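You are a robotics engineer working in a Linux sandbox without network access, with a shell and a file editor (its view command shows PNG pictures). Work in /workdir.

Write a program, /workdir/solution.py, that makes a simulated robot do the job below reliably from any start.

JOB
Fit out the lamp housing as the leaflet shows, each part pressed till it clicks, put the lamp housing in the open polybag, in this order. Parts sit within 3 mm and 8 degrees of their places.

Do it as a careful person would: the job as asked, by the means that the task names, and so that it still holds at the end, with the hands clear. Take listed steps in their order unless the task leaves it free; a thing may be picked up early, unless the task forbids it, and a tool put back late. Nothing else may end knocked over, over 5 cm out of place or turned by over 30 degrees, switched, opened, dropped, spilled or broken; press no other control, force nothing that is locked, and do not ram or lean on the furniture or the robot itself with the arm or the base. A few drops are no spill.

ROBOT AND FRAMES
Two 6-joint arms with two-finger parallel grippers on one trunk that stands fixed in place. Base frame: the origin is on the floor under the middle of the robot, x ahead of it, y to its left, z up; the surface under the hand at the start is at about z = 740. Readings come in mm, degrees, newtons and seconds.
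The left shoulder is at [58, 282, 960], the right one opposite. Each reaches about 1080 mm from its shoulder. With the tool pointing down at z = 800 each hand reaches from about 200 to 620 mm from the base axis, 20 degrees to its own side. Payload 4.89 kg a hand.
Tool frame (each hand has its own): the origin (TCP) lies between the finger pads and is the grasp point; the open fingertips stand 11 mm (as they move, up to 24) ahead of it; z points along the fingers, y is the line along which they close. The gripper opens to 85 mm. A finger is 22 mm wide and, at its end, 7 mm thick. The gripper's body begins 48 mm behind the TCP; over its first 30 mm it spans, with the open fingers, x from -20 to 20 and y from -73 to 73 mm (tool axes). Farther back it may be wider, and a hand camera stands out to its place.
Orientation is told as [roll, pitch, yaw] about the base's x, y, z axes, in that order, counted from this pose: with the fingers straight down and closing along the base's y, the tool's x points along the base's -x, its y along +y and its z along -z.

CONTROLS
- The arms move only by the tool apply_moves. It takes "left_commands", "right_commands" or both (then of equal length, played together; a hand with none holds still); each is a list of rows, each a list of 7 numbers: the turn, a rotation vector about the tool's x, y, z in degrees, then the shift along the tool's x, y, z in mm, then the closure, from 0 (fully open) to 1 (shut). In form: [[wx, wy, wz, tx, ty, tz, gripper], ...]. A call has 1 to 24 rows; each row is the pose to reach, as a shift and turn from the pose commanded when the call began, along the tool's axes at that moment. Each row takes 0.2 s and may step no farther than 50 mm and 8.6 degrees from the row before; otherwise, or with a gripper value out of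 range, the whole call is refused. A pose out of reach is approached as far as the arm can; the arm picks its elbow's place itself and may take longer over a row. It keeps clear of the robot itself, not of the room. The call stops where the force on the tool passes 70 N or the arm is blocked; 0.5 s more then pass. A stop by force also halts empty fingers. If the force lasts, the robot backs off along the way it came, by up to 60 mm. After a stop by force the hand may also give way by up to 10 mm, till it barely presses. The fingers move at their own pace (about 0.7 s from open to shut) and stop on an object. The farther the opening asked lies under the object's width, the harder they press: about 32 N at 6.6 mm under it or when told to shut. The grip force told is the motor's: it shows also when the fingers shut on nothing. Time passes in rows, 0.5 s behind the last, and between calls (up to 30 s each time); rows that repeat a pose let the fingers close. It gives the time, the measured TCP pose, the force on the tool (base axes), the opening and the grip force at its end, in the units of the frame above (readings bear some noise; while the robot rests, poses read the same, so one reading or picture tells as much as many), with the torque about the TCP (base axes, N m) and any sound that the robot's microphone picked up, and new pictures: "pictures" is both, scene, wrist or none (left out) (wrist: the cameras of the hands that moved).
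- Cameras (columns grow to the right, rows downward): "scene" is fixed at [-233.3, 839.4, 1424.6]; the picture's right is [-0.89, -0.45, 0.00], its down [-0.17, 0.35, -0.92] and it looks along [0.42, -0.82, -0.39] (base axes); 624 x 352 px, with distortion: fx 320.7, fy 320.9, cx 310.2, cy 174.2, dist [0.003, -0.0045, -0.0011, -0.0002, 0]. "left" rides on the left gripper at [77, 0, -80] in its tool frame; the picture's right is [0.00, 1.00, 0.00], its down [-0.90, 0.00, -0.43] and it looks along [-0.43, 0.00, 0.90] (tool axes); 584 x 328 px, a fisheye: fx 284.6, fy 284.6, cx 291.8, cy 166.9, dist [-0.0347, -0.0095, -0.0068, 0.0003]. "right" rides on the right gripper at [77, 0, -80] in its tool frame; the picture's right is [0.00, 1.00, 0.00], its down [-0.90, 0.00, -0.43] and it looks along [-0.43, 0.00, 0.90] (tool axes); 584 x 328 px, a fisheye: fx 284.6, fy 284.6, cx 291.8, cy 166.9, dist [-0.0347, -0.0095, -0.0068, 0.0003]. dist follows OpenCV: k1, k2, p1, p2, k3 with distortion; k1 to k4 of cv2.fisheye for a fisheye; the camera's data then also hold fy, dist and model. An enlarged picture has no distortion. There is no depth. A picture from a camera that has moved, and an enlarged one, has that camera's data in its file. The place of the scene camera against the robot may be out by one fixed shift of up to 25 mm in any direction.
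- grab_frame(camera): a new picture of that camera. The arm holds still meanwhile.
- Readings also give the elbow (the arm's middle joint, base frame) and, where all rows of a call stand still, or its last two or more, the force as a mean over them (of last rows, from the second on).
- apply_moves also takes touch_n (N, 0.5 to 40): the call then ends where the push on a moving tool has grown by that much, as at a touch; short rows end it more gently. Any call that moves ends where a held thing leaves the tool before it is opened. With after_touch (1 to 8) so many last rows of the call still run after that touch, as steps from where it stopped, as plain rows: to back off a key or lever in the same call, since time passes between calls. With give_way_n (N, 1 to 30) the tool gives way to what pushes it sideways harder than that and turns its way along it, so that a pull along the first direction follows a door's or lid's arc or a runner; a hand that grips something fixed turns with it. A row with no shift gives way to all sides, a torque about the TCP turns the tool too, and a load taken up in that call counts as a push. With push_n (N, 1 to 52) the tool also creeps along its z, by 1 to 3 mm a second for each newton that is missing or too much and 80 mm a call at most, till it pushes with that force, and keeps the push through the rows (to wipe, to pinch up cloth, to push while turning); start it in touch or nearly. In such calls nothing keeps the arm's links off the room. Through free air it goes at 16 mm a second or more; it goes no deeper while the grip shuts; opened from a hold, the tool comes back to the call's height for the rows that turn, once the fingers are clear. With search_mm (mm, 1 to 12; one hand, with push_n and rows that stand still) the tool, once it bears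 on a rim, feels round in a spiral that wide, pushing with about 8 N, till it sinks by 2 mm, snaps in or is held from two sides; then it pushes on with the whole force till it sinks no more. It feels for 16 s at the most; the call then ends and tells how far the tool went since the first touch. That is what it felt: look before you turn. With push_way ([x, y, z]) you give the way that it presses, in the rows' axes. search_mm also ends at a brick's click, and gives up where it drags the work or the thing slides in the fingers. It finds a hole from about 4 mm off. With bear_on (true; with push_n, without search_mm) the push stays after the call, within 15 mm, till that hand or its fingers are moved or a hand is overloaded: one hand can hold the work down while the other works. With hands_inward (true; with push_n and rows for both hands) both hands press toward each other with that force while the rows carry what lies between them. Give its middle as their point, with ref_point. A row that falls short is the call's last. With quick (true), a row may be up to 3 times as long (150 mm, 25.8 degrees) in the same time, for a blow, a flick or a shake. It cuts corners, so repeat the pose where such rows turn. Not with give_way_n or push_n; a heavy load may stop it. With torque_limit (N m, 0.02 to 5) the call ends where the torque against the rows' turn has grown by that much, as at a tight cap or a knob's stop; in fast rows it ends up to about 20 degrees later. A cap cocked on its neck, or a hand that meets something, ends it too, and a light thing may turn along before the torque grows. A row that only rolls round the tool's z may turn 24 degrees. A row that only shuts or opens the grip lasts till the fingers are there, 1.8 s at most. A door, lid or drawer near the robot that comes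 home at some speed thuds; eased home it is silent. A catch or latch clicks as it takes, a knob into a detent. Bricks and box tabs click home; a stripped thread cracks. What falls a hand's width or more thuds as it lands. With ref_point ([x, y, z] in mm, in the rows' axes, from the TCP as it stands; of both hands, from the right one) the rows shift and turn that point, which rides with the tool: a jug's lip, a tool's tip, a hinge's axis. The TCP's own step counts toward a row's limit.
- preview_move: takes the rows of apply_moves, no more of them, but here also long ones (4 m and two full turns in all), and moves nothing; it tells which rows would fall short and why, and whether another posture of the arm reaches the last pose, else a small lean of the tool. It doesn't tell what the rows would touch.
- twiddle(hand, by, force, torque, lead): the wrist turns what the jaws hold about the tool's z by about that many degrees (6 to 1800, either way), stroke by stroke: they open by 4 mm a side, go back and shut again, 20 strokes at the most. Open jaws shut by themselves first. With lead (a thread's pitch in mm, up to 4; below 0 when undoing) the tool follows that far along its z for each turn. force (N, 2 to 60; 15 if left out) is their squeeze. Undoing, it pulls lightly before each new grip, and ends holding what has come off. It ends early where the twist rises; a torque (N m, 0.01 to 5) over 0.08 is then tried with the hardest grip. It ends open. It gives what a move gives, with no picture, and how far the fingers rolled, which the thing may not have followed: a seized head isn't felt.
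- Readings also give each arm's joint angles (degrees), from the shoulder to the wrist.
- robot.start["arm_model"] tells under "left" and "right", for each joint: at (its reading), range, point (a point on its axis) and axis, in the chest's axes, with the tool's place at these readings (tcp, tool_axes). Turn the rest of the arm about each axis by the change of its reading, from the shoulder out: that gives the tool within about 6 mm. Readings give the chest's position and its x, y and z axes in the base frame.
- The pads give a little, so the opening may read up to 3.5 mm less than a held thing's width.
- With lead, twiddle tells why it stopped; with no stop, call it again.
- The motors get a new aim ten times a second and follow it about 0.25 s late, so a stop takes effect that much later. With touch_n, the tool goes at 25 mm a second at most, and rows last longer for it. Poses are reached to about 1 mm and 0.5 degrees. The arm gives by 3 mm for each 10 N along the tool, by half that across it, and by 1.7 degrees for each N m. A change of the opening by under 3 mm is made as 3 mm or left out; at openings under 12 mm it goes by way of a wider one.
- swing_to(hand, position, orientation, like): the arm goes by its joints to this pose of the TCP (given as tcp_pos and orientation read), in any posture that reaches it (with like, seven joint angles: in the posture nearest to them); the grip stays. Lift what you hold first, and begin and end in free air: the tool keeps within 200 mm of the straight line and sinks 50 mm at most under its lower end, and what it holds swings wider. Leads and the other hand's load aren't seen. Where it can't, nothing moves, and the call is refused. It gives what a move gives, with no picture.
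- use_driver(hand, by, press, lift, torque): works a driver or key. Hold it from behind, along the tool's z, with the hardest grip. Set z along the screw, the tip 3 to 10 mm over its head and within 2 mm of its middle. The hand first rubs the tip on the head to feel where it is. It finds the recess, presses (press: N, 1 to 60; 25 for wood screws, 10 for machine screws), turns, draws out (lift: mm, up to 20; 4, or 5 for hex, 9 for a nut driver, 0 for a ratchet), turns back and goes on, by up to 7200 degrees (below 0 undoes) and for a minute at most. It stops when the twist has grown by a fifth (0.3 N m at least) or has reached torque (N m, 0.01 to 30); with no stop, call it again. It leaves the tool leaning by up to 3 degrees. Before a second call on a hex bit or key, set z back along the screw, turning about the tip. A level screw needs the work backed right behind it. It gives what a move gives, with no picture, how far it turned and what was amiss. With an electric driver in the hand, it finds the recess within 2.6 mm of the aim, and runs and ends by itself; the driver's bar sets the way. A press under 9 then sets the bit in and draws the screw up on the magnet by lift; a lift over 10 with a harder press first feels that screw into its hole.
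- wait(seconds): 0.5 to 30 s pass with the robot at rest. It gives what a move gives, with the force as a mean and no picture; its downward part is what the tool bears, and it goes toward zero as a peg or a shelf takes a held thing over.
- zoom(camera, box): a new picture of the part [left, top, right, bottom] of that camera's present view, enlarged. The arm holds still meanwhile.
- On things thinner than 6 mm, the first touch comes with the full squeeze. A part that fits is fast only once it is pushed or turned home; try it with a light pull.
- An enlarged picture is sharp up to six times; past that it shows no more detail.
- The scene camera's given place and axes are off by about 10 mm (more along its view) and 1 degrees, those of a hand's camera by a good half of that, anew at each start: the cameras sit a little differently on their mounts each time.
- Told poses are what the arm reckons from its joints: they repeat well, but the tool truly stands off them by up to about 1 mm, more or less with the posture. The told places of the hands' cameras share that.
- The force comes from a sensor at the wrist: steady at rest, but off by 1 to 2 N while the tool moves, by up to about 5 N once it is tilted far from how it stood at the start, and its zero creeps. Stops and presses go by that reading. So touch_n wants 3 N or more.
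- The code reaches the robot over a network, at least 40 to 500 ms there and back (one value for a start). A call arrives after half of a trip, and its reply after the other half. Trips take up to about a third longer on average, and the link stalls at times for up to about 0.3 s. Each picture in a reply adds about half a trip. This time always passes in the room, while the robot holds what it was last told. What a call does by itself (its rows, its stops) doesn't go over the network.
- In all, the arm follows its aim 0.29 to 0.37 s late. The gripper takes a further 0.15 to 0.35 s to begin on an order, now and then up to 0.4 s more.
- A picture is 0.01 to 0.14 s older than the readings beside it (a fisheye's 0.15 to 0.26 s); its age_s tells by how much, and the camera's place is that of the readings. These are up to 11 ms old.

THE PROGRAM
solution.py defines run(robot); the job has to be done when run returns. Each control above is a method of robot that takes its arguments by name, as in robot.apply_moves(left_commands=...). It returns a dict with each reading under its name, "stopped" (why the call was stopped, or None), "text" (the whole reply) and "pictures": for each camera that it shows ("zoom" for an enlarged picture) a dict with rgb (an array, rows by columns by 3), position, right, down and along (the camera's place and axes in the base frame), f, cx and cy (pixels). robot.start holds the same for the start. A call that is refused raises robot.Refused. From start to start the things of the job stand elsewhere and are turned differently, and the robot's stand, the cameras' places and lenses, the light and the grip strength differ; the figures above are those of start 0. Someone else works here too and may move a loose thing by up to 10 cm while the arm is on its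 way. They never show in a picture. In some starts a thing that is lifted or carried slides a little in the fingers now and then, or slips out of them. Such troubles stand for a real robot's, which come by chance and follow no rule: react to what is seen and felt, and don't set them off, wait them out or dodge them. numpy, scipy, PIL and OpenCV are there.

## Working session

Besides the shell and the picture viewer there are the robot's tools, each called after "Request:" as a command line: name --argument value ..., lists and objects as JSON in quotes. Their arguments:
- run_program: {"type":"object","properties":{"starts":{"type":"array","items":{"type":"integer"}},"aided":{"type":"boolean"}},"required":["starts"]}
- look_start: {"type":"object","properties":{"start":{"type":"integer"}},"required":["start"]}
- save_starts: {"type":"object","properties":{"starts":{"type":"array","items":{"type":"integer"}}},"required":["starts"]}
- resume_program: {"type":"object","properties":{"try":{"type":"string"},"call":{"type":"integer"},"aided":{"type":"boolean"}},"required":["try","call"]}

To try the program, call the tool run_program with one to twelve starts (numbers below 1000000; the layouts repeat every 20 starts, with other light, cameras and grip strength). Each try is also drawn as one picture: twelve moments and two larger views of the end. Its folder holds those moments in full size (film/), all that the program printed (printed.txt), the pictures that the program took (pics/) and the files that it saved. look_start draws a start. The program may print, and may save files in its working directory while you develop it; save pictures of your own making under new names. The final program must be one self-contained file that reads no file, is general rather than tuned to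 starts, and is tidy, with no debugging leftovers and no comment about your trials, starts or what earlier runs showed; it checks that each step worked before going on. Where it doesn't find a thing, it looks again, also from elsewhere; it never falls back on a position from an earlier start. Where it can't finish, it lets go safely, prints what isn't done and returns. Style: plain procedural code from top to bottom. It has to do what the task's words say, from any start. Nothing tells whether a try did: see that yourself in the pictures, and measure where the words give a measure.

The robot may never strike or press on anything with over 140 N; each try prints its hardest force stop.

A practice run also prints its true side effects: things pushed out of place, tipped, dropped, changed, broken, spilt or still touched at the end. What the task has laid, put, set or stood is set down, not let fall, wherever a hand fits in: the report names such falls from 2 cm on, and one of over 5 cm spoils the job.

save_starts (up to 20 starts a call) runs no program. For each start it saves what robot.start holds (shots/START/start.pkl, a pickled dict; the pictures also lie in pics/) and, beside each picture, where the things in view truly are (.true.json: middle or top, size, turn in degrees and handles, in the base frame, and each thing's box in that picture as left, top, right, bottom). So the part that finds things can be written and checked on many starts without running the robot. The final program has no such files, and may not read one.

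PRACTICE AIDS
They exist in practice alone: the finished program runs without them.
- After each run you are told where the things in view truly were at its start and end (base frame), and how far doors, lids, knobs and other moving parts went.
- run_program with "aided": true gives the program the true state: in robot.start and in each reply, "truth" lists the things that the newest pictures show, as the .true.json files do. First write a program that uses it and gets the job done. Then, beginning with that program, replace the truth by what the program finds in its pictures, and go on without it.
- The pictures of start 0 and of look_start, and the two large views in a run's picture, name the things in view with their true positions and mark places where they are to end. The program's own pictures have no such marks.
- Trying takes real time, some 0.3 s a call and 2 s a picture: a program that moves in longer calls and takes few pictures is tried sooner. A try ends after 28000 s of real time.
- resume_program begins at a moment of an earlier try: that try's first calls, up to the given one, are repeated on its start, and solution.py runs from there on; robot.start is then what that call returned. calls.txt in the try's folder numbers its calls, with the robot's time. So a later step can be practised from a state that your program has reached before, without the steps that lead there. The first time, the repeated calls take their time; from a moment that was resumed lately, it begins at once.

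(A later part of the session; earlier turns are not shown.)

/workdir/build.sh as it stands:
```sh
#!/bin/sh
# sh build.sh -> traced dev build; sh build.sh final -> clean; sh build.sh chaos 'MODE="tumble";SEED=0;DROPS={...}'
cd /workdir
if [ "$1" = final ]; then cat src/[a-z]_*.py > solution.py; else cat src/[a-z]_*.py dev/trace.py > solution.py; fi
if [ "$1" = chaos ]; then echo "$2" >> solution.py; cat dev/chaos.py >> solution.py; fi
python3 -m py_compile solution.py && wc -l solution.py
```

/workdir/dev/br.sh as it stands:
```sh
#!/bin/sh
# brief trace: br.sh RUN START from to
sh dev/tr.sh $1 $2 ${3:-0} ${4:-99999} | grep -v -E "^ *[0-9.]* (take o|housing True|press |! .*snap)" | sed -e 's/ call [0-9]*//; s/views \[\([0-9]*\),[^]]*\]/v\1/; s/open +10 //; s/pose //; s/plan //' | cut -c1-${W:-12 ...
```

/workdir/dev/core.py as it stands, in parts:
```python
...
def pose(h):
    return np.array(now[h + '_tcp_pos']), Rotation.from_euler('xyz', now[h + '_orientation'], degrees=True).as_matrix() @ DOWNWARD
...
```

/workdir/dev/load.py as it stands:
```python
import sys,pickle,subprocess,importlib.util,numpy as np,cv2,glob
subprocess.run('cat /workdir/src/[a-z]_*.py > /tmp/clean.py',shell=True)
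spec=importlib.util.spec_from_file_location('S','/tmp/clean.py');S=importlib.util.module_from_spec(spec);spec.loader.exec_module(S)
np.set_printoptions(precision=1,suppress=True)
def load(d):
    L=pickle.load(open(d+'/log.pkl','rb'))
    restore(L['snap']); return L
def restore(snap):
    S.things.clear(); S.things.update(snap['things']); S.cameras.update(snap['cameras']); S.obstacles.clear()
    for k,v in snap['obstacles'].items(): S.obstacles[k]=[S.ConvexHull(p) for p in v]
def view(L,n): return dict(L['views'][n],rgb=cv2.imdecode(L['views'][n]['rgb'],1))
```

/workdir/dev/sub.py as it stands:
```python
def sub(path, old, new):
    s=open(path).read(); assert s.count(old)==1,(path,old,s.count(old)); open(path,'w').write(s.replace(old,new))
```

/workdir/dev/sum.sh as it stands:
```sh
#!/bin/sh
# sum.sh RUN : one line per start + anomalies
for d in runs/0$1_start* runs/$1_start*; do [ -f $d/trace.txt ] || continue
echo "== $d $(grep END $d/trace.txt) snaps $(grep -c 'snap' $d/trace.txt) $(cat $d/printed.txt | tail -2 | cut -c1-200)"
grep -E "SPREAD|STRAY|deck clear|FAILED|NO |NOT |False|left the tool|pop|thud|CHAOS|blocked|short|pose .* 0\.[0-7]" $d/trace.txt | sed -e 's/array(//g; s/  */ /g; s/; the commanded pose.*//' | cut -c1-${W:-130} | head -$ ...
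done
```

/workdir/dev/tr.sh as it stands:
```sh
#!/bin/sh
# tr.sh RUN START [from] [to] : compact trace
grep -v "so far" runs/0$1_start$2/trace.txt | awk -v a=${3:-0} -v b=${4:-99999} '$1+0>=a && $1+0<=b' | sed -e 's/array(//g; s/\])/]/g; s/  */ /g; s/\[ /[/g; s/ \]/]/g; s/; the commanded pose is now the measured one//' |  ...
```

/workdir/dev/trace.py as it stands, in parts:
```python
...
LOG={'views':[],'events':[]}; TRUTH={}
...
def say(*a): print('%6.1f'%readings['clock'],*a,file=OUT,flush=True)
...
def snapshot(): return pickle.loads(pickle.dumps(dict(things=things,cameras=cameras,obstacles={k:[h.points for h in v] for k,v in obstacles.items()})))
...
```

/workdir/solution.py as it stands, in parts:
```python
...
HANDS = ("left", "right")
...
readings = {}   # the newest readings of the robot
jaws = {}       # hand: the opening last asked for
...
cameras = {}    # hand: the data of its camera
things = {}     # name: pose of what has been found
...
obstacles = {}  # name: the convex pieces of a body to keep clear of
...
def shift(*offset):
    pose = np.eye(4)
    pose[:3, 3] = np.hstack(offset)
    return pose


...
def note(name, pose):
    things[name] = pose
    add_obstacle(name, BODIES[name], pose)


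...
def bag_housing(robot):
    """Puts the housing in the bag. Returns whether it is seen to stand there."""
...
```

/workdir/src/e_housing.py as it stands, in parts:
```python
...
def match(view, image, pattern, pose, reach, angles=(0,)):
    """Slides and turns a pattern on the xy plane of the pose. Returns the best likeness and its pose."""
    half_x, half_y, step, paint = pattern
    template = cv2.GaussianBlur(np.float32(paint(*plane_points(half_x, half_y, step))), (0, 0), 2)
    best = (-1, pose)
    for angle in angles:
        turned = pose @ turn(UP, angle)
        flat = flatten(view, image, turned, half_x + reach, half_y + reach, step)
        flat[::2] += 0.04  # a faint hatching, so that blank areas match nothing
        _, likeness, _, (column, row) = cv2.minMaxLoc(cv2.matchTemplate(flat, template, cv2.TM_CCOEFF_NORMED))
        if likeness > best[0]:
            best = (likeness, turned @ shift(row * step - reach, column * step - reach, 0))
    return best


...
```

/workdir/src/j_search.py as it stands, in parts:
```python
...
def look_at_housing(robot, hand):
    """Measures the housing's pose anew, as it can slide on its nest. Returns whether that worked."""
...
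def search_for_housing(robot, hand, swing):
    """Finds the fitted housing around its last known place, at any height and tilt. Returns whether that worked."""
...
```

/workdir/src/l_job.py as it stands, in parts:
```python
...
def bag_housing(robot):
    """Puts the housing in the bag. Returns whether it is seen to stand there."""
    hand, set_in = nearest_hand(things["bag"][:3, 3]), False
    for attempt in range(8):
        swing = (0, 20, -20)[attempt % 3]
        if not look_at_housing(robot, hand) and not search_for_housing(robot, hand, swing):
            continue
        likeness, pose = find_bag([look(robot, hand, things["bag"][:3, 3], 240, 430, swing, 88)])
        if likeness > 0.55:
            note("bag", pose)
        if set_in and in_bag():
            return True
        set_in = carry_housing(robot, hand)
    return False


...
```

Request:
run_program --starts '[132,135,136,137,138,139,140,141,142,143,144,145]'

```text
start 132: the program ran to its end; ended at 699 s after 347 calls; force stops 0; side effects: none; picture: runs/044_start132/film.png
truly, at the start (base frame, mm): spring clip middle [716.0, 443.0, 747.0], turned -87.0 degrees; spring clip middle [374.0, 306.0, 747.0], turned 178.0 degrees; cable grommet middle [554.0, 214.0, 749.0], turned 139.0 degrees; terminal block middle [636.0, 207.0, 748.0], turned 136.0 degrees; terminal cover middle [617.0, 313.0, 751.0], turned -146.0 degrees; lamp driver middle [558.0, 463.0, 751.0], turned 95.0 degrees; lamp housing middle [562.0, 50.0, 802.0], turned -90.0 degrees; open polybag middle [562.0, -240.0, 779.0]
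truly, at the end (base frame, mm): spring clip middle [561.0, -314.0, 765.0], turned -89.0 degrees; spring clip middle [561.0, -160.0, 765.0], turned 90.0 degrees; cable grommet middle [561.0, -237.0, 783.0], turned -171.0 degrees; terminal block middle [527.0, -237.0, 789.0], turned 91.0 degrees; terminal cover middle [527.0, -237.0, 792.0], turned -90.0 degrees; lamp driver middle [594.0, -237.0, 792.0], turned -90.0 degrees; lamp housing middle [561.0, -237.0, 772.0], turned -90.0 degrees; open polybag middle [562.0, -240.0, 778.0]

start 135: the program ran to its end; ended at 1498 s after 676 calls; force stops 0; side effects: none; picture: runs/044_start135/film.png
truly, at the start (base frame, mm): spring clip middle [581.0, 344.0, 755.0], turned 159.0 degrees; spring clip middle [568.0, 505.0, 747.0], turned 0.0 degrees; cable grommet middle [877.0, 221.0, 749.0], turned -176.0 degrees; terminal block middle [839.0, 417.0, 748.0], turned -173.0 degrees; terminal cover middle [716.0, 464.0, 751.0], turned 124.0 degrees; lamp driver middle [847.0, 8.0, 751.0], turned 84.0 degrees; lamp housing middle [712.0, 100.0, 802.0], turned -90.0 degrees; open polybag middle [712.0, -190.0, 779.0]
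truly, at the end (base frame, mm): spring clip middle [691.0, 177.0, 803.0], turned 89.0 degrees; spring clip middle [689.0, 23.0, 803.0], turned -91.0 degrees; cable grommet middle [685.0, 100.0, 821.0], turned -77.0 degrees; terminal block middle [651.0, 100.0, 817.0], turned 89.0 degrees; terminal cover middle [650.0, 100.0, 820.0], turned -91.0 degrees; lamp driver middle [715.0, 99.0, 838.0], turned -91.0 degrees; lamp housing middle [688.0, 100.0, 810.0], turned -91.0 degrees; open polybag middle [712.0, -190.0, 779.0]
Not done: bagging the housing

start 136: the program ran to its end; ended at 955 s after 505 calls; force stops 0; side effects: none; picture: runs/044_start136/film.png
truly, at the start (base frame, mm): spring clip middle [639.0, 313.0, 747.0], turned -18.0 degrees; spring clip middle [678.0, 257.0, 747.0], turned -157.0 degrees; cable grommet middle [640.0, 106.0, 749.0], turned -129.0 degrees; terminal block middle [521.0, 71.0, 748.0], turned 137.0 degrees; terminal cover middle [779.0, 365.0, 751.0], turned 121.0 degrees; lamp driver middle [699.0, 405.0, 751.0], turned -157.0 degrees; lamp housing middle [662.0, -50.0, 802.0], turned -90.0 degrees; open polybag middle [662.0, -340.0, 779.0]; leaflet middle [932.0, 41.0, 873.0], turned -102.0 degrees
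truly, at the end (base frame, mm): spring clip middle [659.0, -413.0, 765.0], turned -90.0 degrees; spring clip middle [661.0, -259.0, 765.0], turned 89.0 degrees; cable grommet middle [660.0, -336.0, 783.0], turned -33.0 degrees; terminal block middle [626.0, -335.0, 789.0], turned 90.0 degrees; terminal cover middle [626.0, -335.0, 792.0], turned 90.0 degrees; lamp driver middle [693.0, -336.0, 792.0], turned -91.0 degrees; lamp housing middle [660.0, -336.0, 772.0], turned -90.0 degrees; open polybag middle [662.0, -340.0, 778.0]

start 137: the program ran to its end; ended at 838 s after 380 calls; force stops 0; side effects: none; picture: runs/044_start137/film.png
truly, at the start (base frame, mm): spring clip middle [490.0, 112.0, 751.0], turned 126.0 degrees; spring clip middle [759.0, 174.0, 747.0], turned -47.0 degrees; cable grommet middle [452.0, -125.0, 749.0], turned 59.0 degrees; terminal block middle [671.0, 155.0, 748.0], turned -112.0 degrees; terminal cover middle [793.0, 291.0, 751.0], turned 4.0 degrees; lamp driver middle [697.0, 67.0, 751.0], turned -32.0 degrees; lamp housing middle [612.0, -100.0, 802.0], turned -90.0 degrees; open polybag middle [612.0, -390.0, 779.0]
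truly, at the end (base frame, mm): spring clip middle [610.0, -464.0, 765.0], turned -91.0 degrees; spring clip middle [610.0, -310.0, 765.0], turned 90.0 degrees; cable grommet middle [610.0, -387.0, 783.0], turned 118.0 degrees; terminal block middle [576.0, -387.0, 789.0], turned -90.0 degrees; terminal cover middle [576.0, -387.0, 792.0], turned 90.0 degrees; lamp driver middle [643.0, -387.0, 792.0], turned -90.0 degrees; lamp housing middle [610.0, -387.0, 772.0], turned -90.0 degrees; open polybag middle [612.0, -390.0, 778.0]

start 138: the program ran to its end; ended at 1039 s after 542 calls; force stops 0; side effects: none; picture: runs/044_start138/film.png
truly, at the start (base frame, mm): spring clip middle [545.0, 286.0, 745.0], turned -56.0 degrees; spring clip middle [758.0, 149.0, 747.0], turned -7.0 degrees; cable grommet middle [645.0, 285.0, 749.0], turned 16.0 degrees; terminal block middle [703.0, 316.0, 748.0], turned -79.0 degrees; terminal cover middle [518.0, -49.0, 751.0], turned -58.0 degrees; lamp driver middle [664.0, 131.0, 751.0], turned 103.0 degrees; lamp housing middle [662.0, -50.0, 802.0], turned -90.0 degrees; open polybag middle [662.0, -340.0, 779.0]
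truly, at the end (base frame, mm): spring clip middle [670.0, -260.0, 765.0], turned 89.0 degrees; spring clip middle [670.0, -414.0, 765.0], turned -90.0 degrees; cable grommet middle [670.0, -337.0, 783.0], turned 43.0 degrees; terminal block middle [636.0, -337.0, 789.0], turned -90.0 degrees; terminal cover middle [636.0, -337.0, 792.0], turned -90.0 degrees; lamp driver middle [703.0, -337.0, 792.0], turned -90.0 degrees; lamp housing middle [670.0, -337.0, 772.0], turned -90.0 degrees; open polybag middle [662.0, -340.0, 778.0]

start 139: the program ran to its end; ended at 791 s after 405 calls; force stops 0; side effects: none; picture: runs/044_start139/film.png
truly, at the start (base frame, mm): spring clip middle [491.0, 37.0, 747.0], turned -12.0 degrees; spring clip middle [672.0, 286.0, 747.0], turned 146.0 degrees; cable grommet middle [721.0, 125.0, 749.0], turned -177.0 degrees; terminal block middle [804.0, 388.0, 748.0], turned -42.0 degrees; terminal cover middle [660.0, 187.0, 751.0], turned -140.0 degrees; lamp driver middle [730.0, 286.0, 751.0], turned 92.0 degrees; lamp housing middle [662.0, 0.0, 802.0], turned -90.0 degrees; open polybag middle [662.0, -290.0, 779.0]; leaflet middle [955.0, 64.0, 873.0], turned -76.0 degrees
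truly, at the end (base frame, mm): spring clip middle [665.0, -364.0, 765.0], turned -90.0 degrees; spring clip middle [665.0, -210.0, 765.0], turned 89.0 degrees; cable grommet middle [665.0, -287.0, 783.0], turned -14.0 degrees; terminal block middle [631.0, -287.0, 789.0], turned -90.0 degrees; terminal cover middle [631.0, -287.0, 792.0], turned -90.0 degrees; lamp driver middle [698.0, -287.0, 792.0], turned -90.0 degrees; lamp housing middle [665.0, -287.0, 772.0], turned -90.0 degrees; open polybag middle [662.0, -290.0, 778.0]

start 140: the program ran to its end; ended at 791 s after 410 calls; force stops 0; side effects: none; picture: runs/044_start140/film.png
truly, at the start (base frame, mm): spring clip middle [637.0, 334.0, 747.0], turned -128.0 degrees; spring clip middle [560.0, 12.0, 747.0], turned -160.0 degrees; cable grommet middle [842.0, 173.0, 749.0], turned -3.0 degrees; terminal block middle [537.0, 101.0, 748.0], turned 16.0 degrees; terminal cover middle [748.0, 328.0, 751.0], turned 179.0 degrees; lamp driver middle [784.0, 206.0, 751.0], turned -82.0 degrees; lamp housing middle [712.0, 0.0, 802.0], turned -90.0 degrees; open polybag middle [712.0, -290.0, 779.0]
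truly, at the end (base frame, mm): spring clip middle [710.0, -365.0, 765.0], turned -90.0 degrees; spring clip middle [710.0, -211.0, 765.0], turned 90.0 degrees; cable grommet middle [710.0, -288.0, 783.0], turned 102.0 degrees; terminal block middle [676.0, -288.0, 789.0], turned 90.0 degrees; terminal cover middle [676.0, -288.0, 792.0], turned 90.0 degrees; lamp driver middle [743.0, -288.0, 792.0], turned -90.0 degrees; lamp housing middle [710.0, -288.0, 772.0], turned -90.0 degrees; open polybag middle [712.0, -290.0, 778.0]

start 141: the program ran to its end; ended at 738 s after 368 calls; force stops 0; side effects: none; picture: runs/044_start141/film.png
truly, at the start (base frame, mm): spring clip middle [902.0, 322.0, 747.0], turned 16.0 degrees; spring clip middle [632.0, 4.0, 747.0], turned -157.0 degrees; terminal block middle [833.0, 240.0, 748.0], turned 48.0 degrees; terminal cover middle [871.0, 53.0, 751.0], turned -121.0 degrees; lamp driver middle [939.0, 137.0, 751.0], turned 124.0 degrees; lamp housing middle [762.0, -100.0, 802.0], turned -90.0 degrees; open polybag middle [762.0, -390.0, 779.0]
truly, at the end (base frame, mm): spring clip middle [768.0, -462.0, 765.0], turned -91.0 degrees; spring clip middle [767.0, -308.0, 765.0], turned 89.0 degrees; cable grommet middle [768.0, -385.0, 783.0], turned 39.0 degrees; terminal block middle [734.0, -386.0, 789.0], turned 91.0 degrees; terminal cover middle [734.0, -386.0, 792.0], turned -89.0 degrees; lamp driver middle [801.0, -385.0, 792.0], turned -90.0 degrees; lamp housing middle [768.0, -385.0, 772.0], turned -90.0 degrees; open polybag middle [762.0, -390.0, 778.0]

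start 142: the program ran to its end; ended at 742 s after 330 calls; force stops 0; side effects: none; picture: runs/044_start142/film.png
truly, at the start (base frame, mm): spring clip middle [614.0, 205.0, 747.0], turned -99.0 degrees; spring clip middle [461.0, 227.0, 747.0], turned -113.0 degrees; cable grommet middle [682.0, 386.0, 749.0], turned 147.0 degrees; terminal block middle [479.0, 98.0, 748.0], turned 4.0 degrees; terminal cover middle [573.0, 473.0, 751.0], turned 172.0 degrees; lamp driver middle [689.0, 229.0, 751.0], turned -91.0 degrees; lamp housing middle [612.0, 50.0, 802.0], turned -90.0 degrees; open polybag middle [612.0, -240.0, 779.0]
truly, at the end (base frame, mm): spring clip middle [613.0, -314.0, 765.0], turned -90.0 degrees; spring clip middle [613.0, -159.0, 765.0], turned 90.0 degrees; cable grommet middle [613.0, -236.0, 783.0], turned 153.0 degrees; terminal block middle [579.0, -237.0, 789.0], turned 90.0 degrees; terminal cover middle [579.0, -237.0, 792.0], turned -90.0 degrees; lamp driver middle [646.0, -236.0, 792.0], turned -90.0 degrees; lamp housing middle [613.0, -236.0, 772.0], turned -90.0 degrees; open polybag middle [612.0, -240.0, 778.0]

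start 143: the program ran to its end; ended at 913 s after 404 calls; force stops 0; side effects: none; picture: runs/044_start143/film.png
truly, at the start (base frame, mm): spring clip middle [596.0, 356.0, 755.0], turned -171.0 degrees; spring clip middle [746.0, 267.0, 747.0], turned 132.0 degrees; cable grommet middle [574.0, 410.0, 749.0], turned -34.0 degrees; terminal block middle [545.0, 188.0, 748.0], turned 9.0 degrees; terminal cover middle [750.0, 200.0, 751.0], turned 38.0 degrees; lamp driver middle [681.0, 441.0, 751.0], turned 153.0 degrees; lamp housing middle [712.0, 50.0, 802.0], turned -90.0 degrees; open polybag middle [712.0, -240.0, 779.0]
truly, at the end (base frame, mm): spring clip middle [718.0, -314.0, 765.0], turned -90.0 degrees; spring clip middle [718.0, -160.0, 765.0], turned 90.0 degrees; cable grommet middle [718.0, -237.0, 783.0], turned -1.0 degrees; terminal block middle [684.0, -237.0, 789.0], turned 90.0 degrees; terminal cover middle [684.0, -237.0, 792.0], turned 90.0 degrees; lamp driver middle [751.0, -237.0, 792.0], turned -90.0 degrees; lamp housing middle [718.0, -237.0, 772.0], turned -90.0 degrees; open polybag middle [712.0, -240.0, 778.0]

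start 144: the program ran to its end; ended at 696 s after 334 calls; force stops 0; side effects: none; picture: runs/044_start144/film.png
truly, at the start (base frame, mm): spring clip middle [619.0, 307.0, 755.0], turned 153.0 degrees; spring clip middle [699.0, 328.0, 747.0], turned 15.0 degrees; cable grommet middle [893.0, 392.0, 749.0], turned -12.0 degrees; terminal block middle [590.0, 125.0, 748.0], turned -136.0 degrees; terminal cover middle [725.0, 411.0, 751.0], turned -28.0 degrees; lamp driver middle [714.0, 225.0, 751.0], turned 151.0 degrees; lamp housing middle [712.0, 50.0, 802.0], turned -90.0 degrees; open polybag middle [712.0, -240.0, 779.0]
truly, at the end (base frame, mm): spring clip middle [711.0, -316.0, 765.0], turned -90.0 degrees; spring clip middle [712.0, -162.0, 765.0], turned 89.0 degrees; cable grommet middle [712.0, -239.0, 783.0], turned 55.0 degrees; terminal block middle [678.0, -239.0, 789.0], turned -91.0 degrees; terminal cover middle [678.0, -239.0, 792.0], turned -90.0 degrees; lamp driver middle [745.0, -239.0, 792.0], turned -90.0 degrees; lamp housing middle [712.0, -239.0, 772.0], turned -90.0 degrees; open polybag middle [712.0, -240.0, 778.0]

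start 145: the program ran to its end; ended at 720 s after 340 calls; force stops 0; side effects: none; picture: runs/044_start145/film.png
truly, at the start (base frame, mm): spring clip middle [387.0, 367.0, 747.0], turned 2.0 degrees; spring clip middle [793.0, 390.0, 747.0], turned 36.0 degrees; cable grommet middle [658.0, 229.0, 749.0], turned 75.0 degrees; terminal block middle [659.0, 425.0, 748.0], turned 8.0 degrees; terminal cover middle [601.0, 290.0, 751.0], turned -168.0 degrees; lamp driver middle [408.0, 113.0, 751.0], turned -30.0 degrees; lamp housing middle [562.0, 100.0, 802.0], turned -90.0 degrees; open polybag middle [562.0, -190.0, 779.0]; leaflet middle [813.0, 69.0, 873.0], turned -96.0 degrees
truly, at the end (base frame, mm): spring clip middle [562.0, -111.0, 765.0], turned 89.0 degrees; spring clip middle [562.0, -265.0, 765.0], turned -90.0 degrees; cable grommet middle [562.0, -188.0, 783.0], turned -157.0 degrees; terminal block middle [528.0, -188.0, 789.0], turned 90.0 degrees; terminal cover middle [528.0, -188.0, 792.0], turned -89.0 degrees; lamp driver middle [595.0, -188.0, 792.0], turned -90.0 degrees; lamp housing middle [562.0, -188.0, 772.0], turned -90.0 degrees; open polybag middle [562.0, -190.0, 778.0]
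```

```bash
cd /workdir && N=3 W=110 sh dev/sum.sh 44 | grep -v "deck clear" | head -40; grep -h RISK runs/044_*/trace.txt | sed 's/  */ /g' | head -8; W=200 sh dev/tr.sh 44 135 1050 9999 | tail -42
```

```text
== runs/044_start132  698.4 END cpu 61 calls 347 snaps 6 
 139.9 ! left [655.6 414.2 775.2] F [-1.8, 0.0, 1.2] o 12.5 ['stopped in row 11 (left hand): the held thing le
 410.6 NOT THERE view 50
 410.6 TAKE FAILED o 40.3 grip N 0.1 missed [0. 0. 0.] call 201
== runs/044_start135 1497.6 END cpu 131 calls 676 snaps 6 Not done: bagging the housing
 150.6 ! left [604.1 457. 855. ] F [0.0, 0.1, -0.8] o 19.1 ['stopped in row 11 (left hand): the held thing lef
 305.9 pose clip left 0.47 ([879.8, 219. , 743.3]), [-19., 0., -98.]), -58) views [35, 36, 37] call 127
== runs/044_start136  954.5 END cpu 65 calls 505 snaps 6 
 385.5 PRESS FAILED [-0.4 -0.2 -3.6] F [-0.1, 1.4, 9.0]
 387.5 SEAT FAILED
== runs/044_start137  837.7 END cpu 68 calls 380 snaps 6 
 128.8 NOT THERE view 22
 128.8 TAKE FAILED o 49.2 grip N 0.3 missed [0. 0. 0.] call 53
== runs/044_start138 1039.0 END cpu 82 calls 542 snaps 6 
 248.1 ! left [661.6 44.3 855.7] F [-0.5, -0.9, 0.7] o 0.0 ['stopped in row 4 (left hand): the held thing left
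 248.1 SEAT FAILED
== runs/044_start139  790.7 END cpu 63 calls 405 snaps 6 
 122.3 NOT THERE view 22
 122.3 TAKE FAILED o 49.2 grip N 0.0 missed [0. 0. 0.] call 53
== runs/044_start140  791.3 END cpu 63 calls 410 snaps 6 
 110.5 pose clip left 0.21 ([558.5, 11.7, 746.9]), [ -0., 100., 0.]), -111) views [19, 20, 21] call 50
 381.0 ! left [ 695.9 -128.8 857.3] F [-0.5, -0.9, -0.4] o 13.7 ['left hand out of reach, approached as far as
== runs/044_start141  737.6 END cpu 61 calls 368 snaps 6 
== runs/044_start142  741.7 END cpu 58 calls 330 snaps 6 
== runs/044_start143  912.5 END cpu 66 calls 404 snaps 6 
 141.4 NOT THERE view 22
 141.4 TAKE FAILED o 49.1 grip N 0.1 missed [0. 0. 0.] call 53
== runs/044_start144  696.0 END cpu 58 calls 334 snaps 6 
== runs/044_start145  719.5 END cpu 60 calls 340 snaps 6 
1115.3 pose cover left 0.98 ([704.1, 326. , 751.], [-0., 0., 100.], 33) views [142, 143, 144] call 481
1115.3 plan left cost 0.1 close x tilt 0 open +10 SEAT 0
1134.6 take o 41.6 grip N 39.6 missed [-0.5 0. -1.3] call 489
1141.3 housing True [-0.3 -0.1] 0.0 views [146]
 [-0. -0.4 0.1] 9N
1172.2 ! left [679.1 100.1 840.3] F [-5.7, 2.9, 19.5] o 41.6 ['heard: snap']
1173.7 press [-0.1 0.1 -1.1] F [-2.1, 1.3, 5.8]
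1195.5 pose driver left 0.99 ([847.2, 7.7, 751.], [0., -0., 100.], 84) views [148, 149, 150] call 521
1195.5 plan right cost 2.0 close x tilt 0 open +10 SEAT 0
1220.0 pose driver right 0.99 ([847.7, 8.1, 751.], [0., 0., 100.], 84) views [152, 153, 154] call 530
1220.0 plan right cost 0.0 close x tilt 0 open +10 SEAT 0
1239.4 take o 66.0 grip N 39.5 missed [-0.2 0. 0.1] call 538
1256.2 housing True [0.6 0.3] 0.1 views [156, 157]
 [0.2 0.4 4.] 8N [1.4 -0.1 4.5] 3N [-1.1 0. 4.2] 3N [0.1 0.4 6.8] 4N [0.3 -1. 4.5] 4N [0.2 0.2 3.9] 8N
1338.9 ! right [746.5 100.2 838.3] F [-4.7, -2.8, 17.2] o 66.0 ['heard: snap']
1340.3 press [0.3 0.1 2.9] F [-0.3, -0.5, 8.3]
1344.5 housing True [1.8 -0.1] 0.2 views [158]
1352.9 bag 0.83 [714.1 -187.3] -1 view 159
1370.2 ! right [714.7 45.8 941.7] F [-0.2, -0.6, 0.7] o 0.0 ['stopped in row 6 (right hand): the held thing left the tool']
1375.3 CARRY FAILED
1378.5 housing True [-27.5 13.2] -0.9 views [160, 161]
1382.2 bag 0.80 [710.4 -188.] 0 view 162
1394.7 CARRY FAILED
1394.7 housing True [0.1 0.4] 0.1 views [163]
1398.4 bag 0.81 [710.5 -186.5] 0 view 164
1411.0 CARRY FAILED
1411.0 housing True [0. -0.1] 0.0 views [165]
1415.0 bag 0.81 [710.5 -186.9] 0 view 166
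1427.6 CARRY FAILED
1427.6 housing True [-0. -0.1] 0.0 views [167]
1431.2 bag 0.80 [710.7 -193.8] 0 view 168
1443.7 CARRY FAILED
1443.7 housing True [0.4 0.1] 0.1 views [169]
1447.6 bag 0.81 [710.2 -187.1] 0 view 170
1460.3 CARRY FAILED
1460.3 housing True [-0.1 -0.] -0.2 views [171]
1464.2 bag 0.81 [710.6 -186.7] 0 view 172
1477.1 CARRY FAILED
1477.1 housing True [-0.1 0.3] -0.0 views [173]
1480.7 bag 0.80 [710.4 -193.5] 0 view 174
1493.5 CARRY FAILED
1497.6 END cpu 131 calls 676
```

```bash
cd /workdir && W=150 sh dev/br.sh 44 135 120 1120 | cut -c1-150 | head -70; echo; W=170 sh dev/tr.sh 44 136 330 480 | head -14; cat dev/mkbag.sh; grep -n "def match(" -A2 src/d_see.py
```

```text
 124.7 clip left 0.92 ([569.9, 504.5, 746.9], [-0., 100., -0.], 49) v19
 124.7 left cost 4.0 close x tilt 0 roll 50 to [723. 305.] next left
 150.6 ! left [604.1 457. 855.] F [0.0, 0.1, -0.8] o 19.1 ['stopped in row 11 (left hand): the held thing left the tool']
 171.6 clip left 0.84 ([579.8, 344.1, 754.9], [-0., 100., 0.], -152) v24
 171.6 left cost 4.0 close x tilt 0 roll 50 to [698. 305.] next left
 [0.5 0.6 1.8] 
 225.3 clip left 0.90 ([700.5, 302.6, 744.1], [-0., -0., 100.], -120) v29
 225.3 left cost 0.0 close y tilt 23 SEAT 0
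 [0.6 0.4 0.1] 10N
 305.9 clip left 0.47 ([879.8, 219. , 743.3], [-19., 0., -98.], -58) v35
 315.7 deck clear view 40
 323.2 deck clear view 43
 380.5 SPREAD [711. 469.] view 53 left width 38 cost -0.73 at [722. 459.] to [723. 305.]
 [0.6 -0. 0.5] 
 430.1 deck clear view 58
 448.1 clip left 0.87 ([683.8, 476. , 743.3], [-19., -0., -98.], 58) v60
 448.1 left cost 4.0 close y tilt 50 roll 108 to [723. 380.] next left
 [-0. 0.5 0.2] 
 508.4 clip left 0.92 ([727.4, 388.7, 744.1], [-0., -0., 100.], -122) v65
 508.4 left cost 0.0 close y tilt 23 SEAT 1
 538.0 ! left [725.6 315.5 890.6] F [-0.8, -0.2, 0.2] o 0.0 ['heard: thud', 'stopped in row 8 (left hand): the held thing left the tool']
 538.0 SEAT FAILED
 552.9 deck clear view 71
 579.0 deck clear view 75
 593.5 deck clear view 79
 600.4 SPREAD [718. 301.] view 81 left width 36 cost -0.69 at [735. 302.] to [698. 455.]
 [0.3 0.2 0.] 
 644.9 deck clear view 86
 661.9 clip left 0.92 ([731.5, 374.2, 744.1], [-0., 0., 100.], -22) v88
 661.9 left cost 0.5 close y tilt 23 SEAT 1
 [-0. -0.2 1.3] 7N
 738.7 grommet left 0.93 ([876.9, 220.4, 749.3], [-0., 0., 100.], -11) v94
 738.7 left cost 0.0 close x tilt 0 SEAT 0
 [0.1 -0.4 1.3] 4N
 817.4 block left 0.95 ([838.8, 417. , 748.], [0., -0., 100.], -173) v100
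 817.4 left cost 0.0 close x tilt 0 SEAT 0
 837.8 ! left [799.9 314.9 867.7] F [-0.1, 0.8, -0.8] o 0.0 ['stopped in row 7 (left hand): the held thing left the tool']
 837.8 SEAT FAILED
 854.6 deck clear view 106
 879.5 deck clear view 110
 936.3 deck clear view 122
 952.9 block left 0.94 ([780.5, 358.8, 748.], [0., 0., 100.], 38) v124
 952.9 left cost 0.1 close x tilt 0 SEAT 0
 [-0. 0. 1.1] 7N
1024.6 cover left 0.98 ([696.4, 456.6, 751.], [-0., 0., 100.], 0) v130
1024.6 left cost 0.0 close x tilt 0 SEAT 0
1051.9 ! left [706.1 277.2 875.] F [-0.1, 0.3, -0.3] o 25.7 ['heard: thud', 'stopped in row 10 (left hand): the held thing left the tool']
1051.9 SEAT FAILED
1070.7 deck clear view 136
1091.0 cover right 0.97 ([704.1, 326.1, 751.], [0., 0., 100.], 33) v138
1091.0 left cost 2.1 close x tilt 0 SEAT 0
1115.3 cover left 0.98 ([704.1, 326. , 751.], [-0., 0., 100.], 33) v142
1115.3 left cost 0.1 close x tilt 0 SEAT 0

 [1.3 -0.2 8.7] 4N [-1. -0.1 8.6] 4N [0.4 1. 9.] 4N [0.3 -0.9 8.7] 5N [-0.8 -0.3 8.6] 5N
 385.5 PRESS FAILED [-0.4 -0.2 -3.6] F [-0.1, 1.4, 9.0]
 387.5 SEAT FAILED
 [0.2 -0.5 4.5] 
 407.1 housing True [-2.7 2.3] 1.3 views [41, 42]
 409.4 deck clear view 43
 423.6 pose clip right 0.89 ([696.6, 153.5, 744.1], [-0., 0., 100.], 34) views [45, 46, 47] call 210
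 423.6 plan right cost 1.0 close y tilt 23 open +10 SEAT 1
 441.4 take o 13.6 grip N 41.1 missed [-0.1 0. -0.5] call 218
 449.5 housing True [-0.7 0.] 0.0 views [49]
 [0.4 0.4 4.9] 5N [1.4 0.1 1.6] 8N
cd /workdir; cat src/[a-z]_*.py dev/trace.py > solution.py; echo "SOURCE='/workdir/runs/${3:-024_start52}/log.pkl';SHARE=$1;PEEK=$2" >> solution.py; cat dev/resume_bag.py >> solution.py
```

```bash
cd /workdir && python3 - <<'E'
import sys; sys.path.insert(0,'dev')
from sub import sub
sub('src/l_job.py','''        if not look_at_housing(robot, hand) and not search_for_housing(robot, hand, swing):
            continue
''','''        stands_level = attempt == 0 or set_in
        if not (stands_level and look_at_housing(robot, hand)) and not search_for_housing(robot, hand, swing):
            continue
''')
sub('src/e_housing.py','''    """Slides and turns a pattern on the xy plane of the pose. Returns the best likeness and its pose."""''','''    """Slides and turns a pattern on the xy plane of the pose. Returns the best likeness and its pose.

    A pattern is its half sizes along x and y, the step at which it is sampled and a function that paints it.
    """''')
E
cat dev/resume_bag.py; awk '$2>1335 && $2<1385' runs/044_start135/calls.txt | tr '\n' ';'
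```

```text
# ======== dev: resume before bagging, drop the housing part of the way
def restore_from(path, index):
    S=pickle.load(open(path,'rb'))['events'][index][6]
    things.update(S['things']); cameras.update(S['cameras'])
    for k,v in S['obstacles'].items():
        if not k.startswith('part'): obstacles[k]=[ConvexHull(p) for p in v]
    note('housing',things['housing']); note('nest',things['housing'])
    for h in HANDS: jaws[h]=readings[h+'_opening']
DROPPED=[]
@wrap('move')
def _(old,robot,hand,*goals,**o):
    if not DROPPED and jaws[hand]==0 and o.get('stride')==18:
        DROPPED.append(1); a=tool_pose(hand); b,c=goals
        if SHARE<0: g=[a+(b-a)*(1+SHARE)]
        else: g=[b,b+(c-b)*SHARE]
        for p in g: p[:3,:3]=b[:3,:3]
        old(robot,hand,*g,stride=18,rest=0); set_jaws(robot,hand,20); set_jaws(robot,hand,0); say('CHAOS drop housing',tool_pose(hand)[:3,3])
        if PEEK:
            p=tool_pose(hand)[:3,3]*[1,1,0]+[0,40,TABLE+30]; set_jaws(robot,hand,85); rise(robot,hand,60)
            vs=[look(robot,hand,p,200,380,0,86)]+[look(robot,hand,p,130,300,a,60) for a in(-55,55)]
            cv2.imwrite('peek.png',np.hstack([v['rgb'][...,::-1] for v in vs])); say([ (t['name'],t.get('centre')) for t in vs[0]['truth'] or []]); raise SystemExit
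        return 'left the tool'
    return old(robot,hand,*goals,**o)
def job(robot):
    readings.update(robot.start); restore_from(SOURCE,-3); say('bagged',bag_housing(robot))
def run(robot):
    try: job(robot)
    except SystemExit: pass
    finally: LOG['snap']=snapshot(); pickle.dump(LOG,open('log.pkl','wb'))
591 1336.2 s apply_moves;592 1337.6 s apply_moves;593 1338.9 s apply_moves;594 1340.3 s apply_moves;595 1342.5 s apply_moves;596 1344.5 s apply_moves;597 1344.9 s zoom;598 1351.1 s apply_moves;599 1352.9 s apply_moves;600 1353.3 s zoom;601 1355.8 s apply_moves;602 1358.9 s apply_moves;603 1361.7 s apply_moves;604 1364.8 s apply_moves;605 1366.7 s apply_moves;606 1368.2 s apply_moves;607 1370.2 s apply_moves;608 1372.0 s apply_moves;609 1373.9 s apply_moves;610 1375.3 s apply_moves;611 1375.7 s zoom;612 1378.5 s apply_moves;613 1378.9 s zoom;614 1382.2 s apply_moves;615 1382.6 s zoom;616 1384.3 s apply_moves;
```

```bash
cd /workdir && cat src/[a-z]_*.py dev/trace.py > solution.py && cat >> solution.py <<'E'
def job(robot):
    readings.update(robot.start)
    S=[e for e in pickle.load(open('/workdir/runs/044_start135/log.pkl','rb'))['events'] if e[0]=='housing' and e[2]==[158]][0][6]
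    things.update(S['things']); cameras.update(S['cameras'])
    for k,v in S['obstacles'].items():
        if not k.startswith('part'): obstacles[k]=[ConvexHull(p) for p in v]
    for h in HANDS: jaws[h]=readings[h+'_opening']
    note('housing',shift(714.7,85.8,809.8))
    old=look_at_housing; first=[]
    def once(robot,hand):
        if not first: first.append(1); return False
        return old(robot,hand)
    globals()['look_at_housing']=once
    say('bagged',bag_housing(robot))
def run(robot):
    try: job(robot)
    finally: LOG['snap']=snapshot(); pickle.dump(LOG,open('log.pkl','wb'))
E
```

```text
(no output)
```

Request:
resume_program --try "044_start135" --call 610 --aided true

```text
start 135: the program ran to its end; ended at 1444 s after 27 calls; force stops 0; side effects: none; picture: runs/045_start135/film.png
truly, at the start (base frame, mm): spring clip middle [581.0, 344.0, 755.0], turned 159.0 degrees; spring clip middle [568.0, 505.0, 747.0], turned 0.0 degrees; cable grommet middle [877.0, 221.0, 749.0], turned -176.0 degrees; terminal block middle [839.0, 417.0, 748.0], turned -173.0 degrees; terminal cover middle [716.0, 464.0, 751.0], turned 124.0 degrees; lamp driver middle [847.0, 8.0, 751.0], turned 84.0 degrees; lamp housing middle [712.0, 100.0, 802.0], turned -90.0 degrees; open polybag middle [712.0, -190.0, 779.0]
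truly, at the end (base frame, mm): spring clip middle [714.0, -111.0, 765.0], turned 90.0 degrees; spring clip middle [714.0, -265.0, 765.0], turned -90.0 degrees; cable grommet middle [714.0, -188.0, 783.0], turned -76.0 degrees; terminal block middle [680.0, -188.0, 789.0], turned 90.0 degrees; terminal cover middle [680.0, -188.0, 792.0], turned -90.0 degrees; lamp driver middle [747.0, -188.0, 792.0], turned -90.0 degrees; lamp housing middle [714.0, -188.0, 772.0], turned -90.0 degrees; open polybag middle [712.0, -190.0, 778.0]
```

```bash
cd /workdir; sh build.sh
```

```text
1737 solution.py
```

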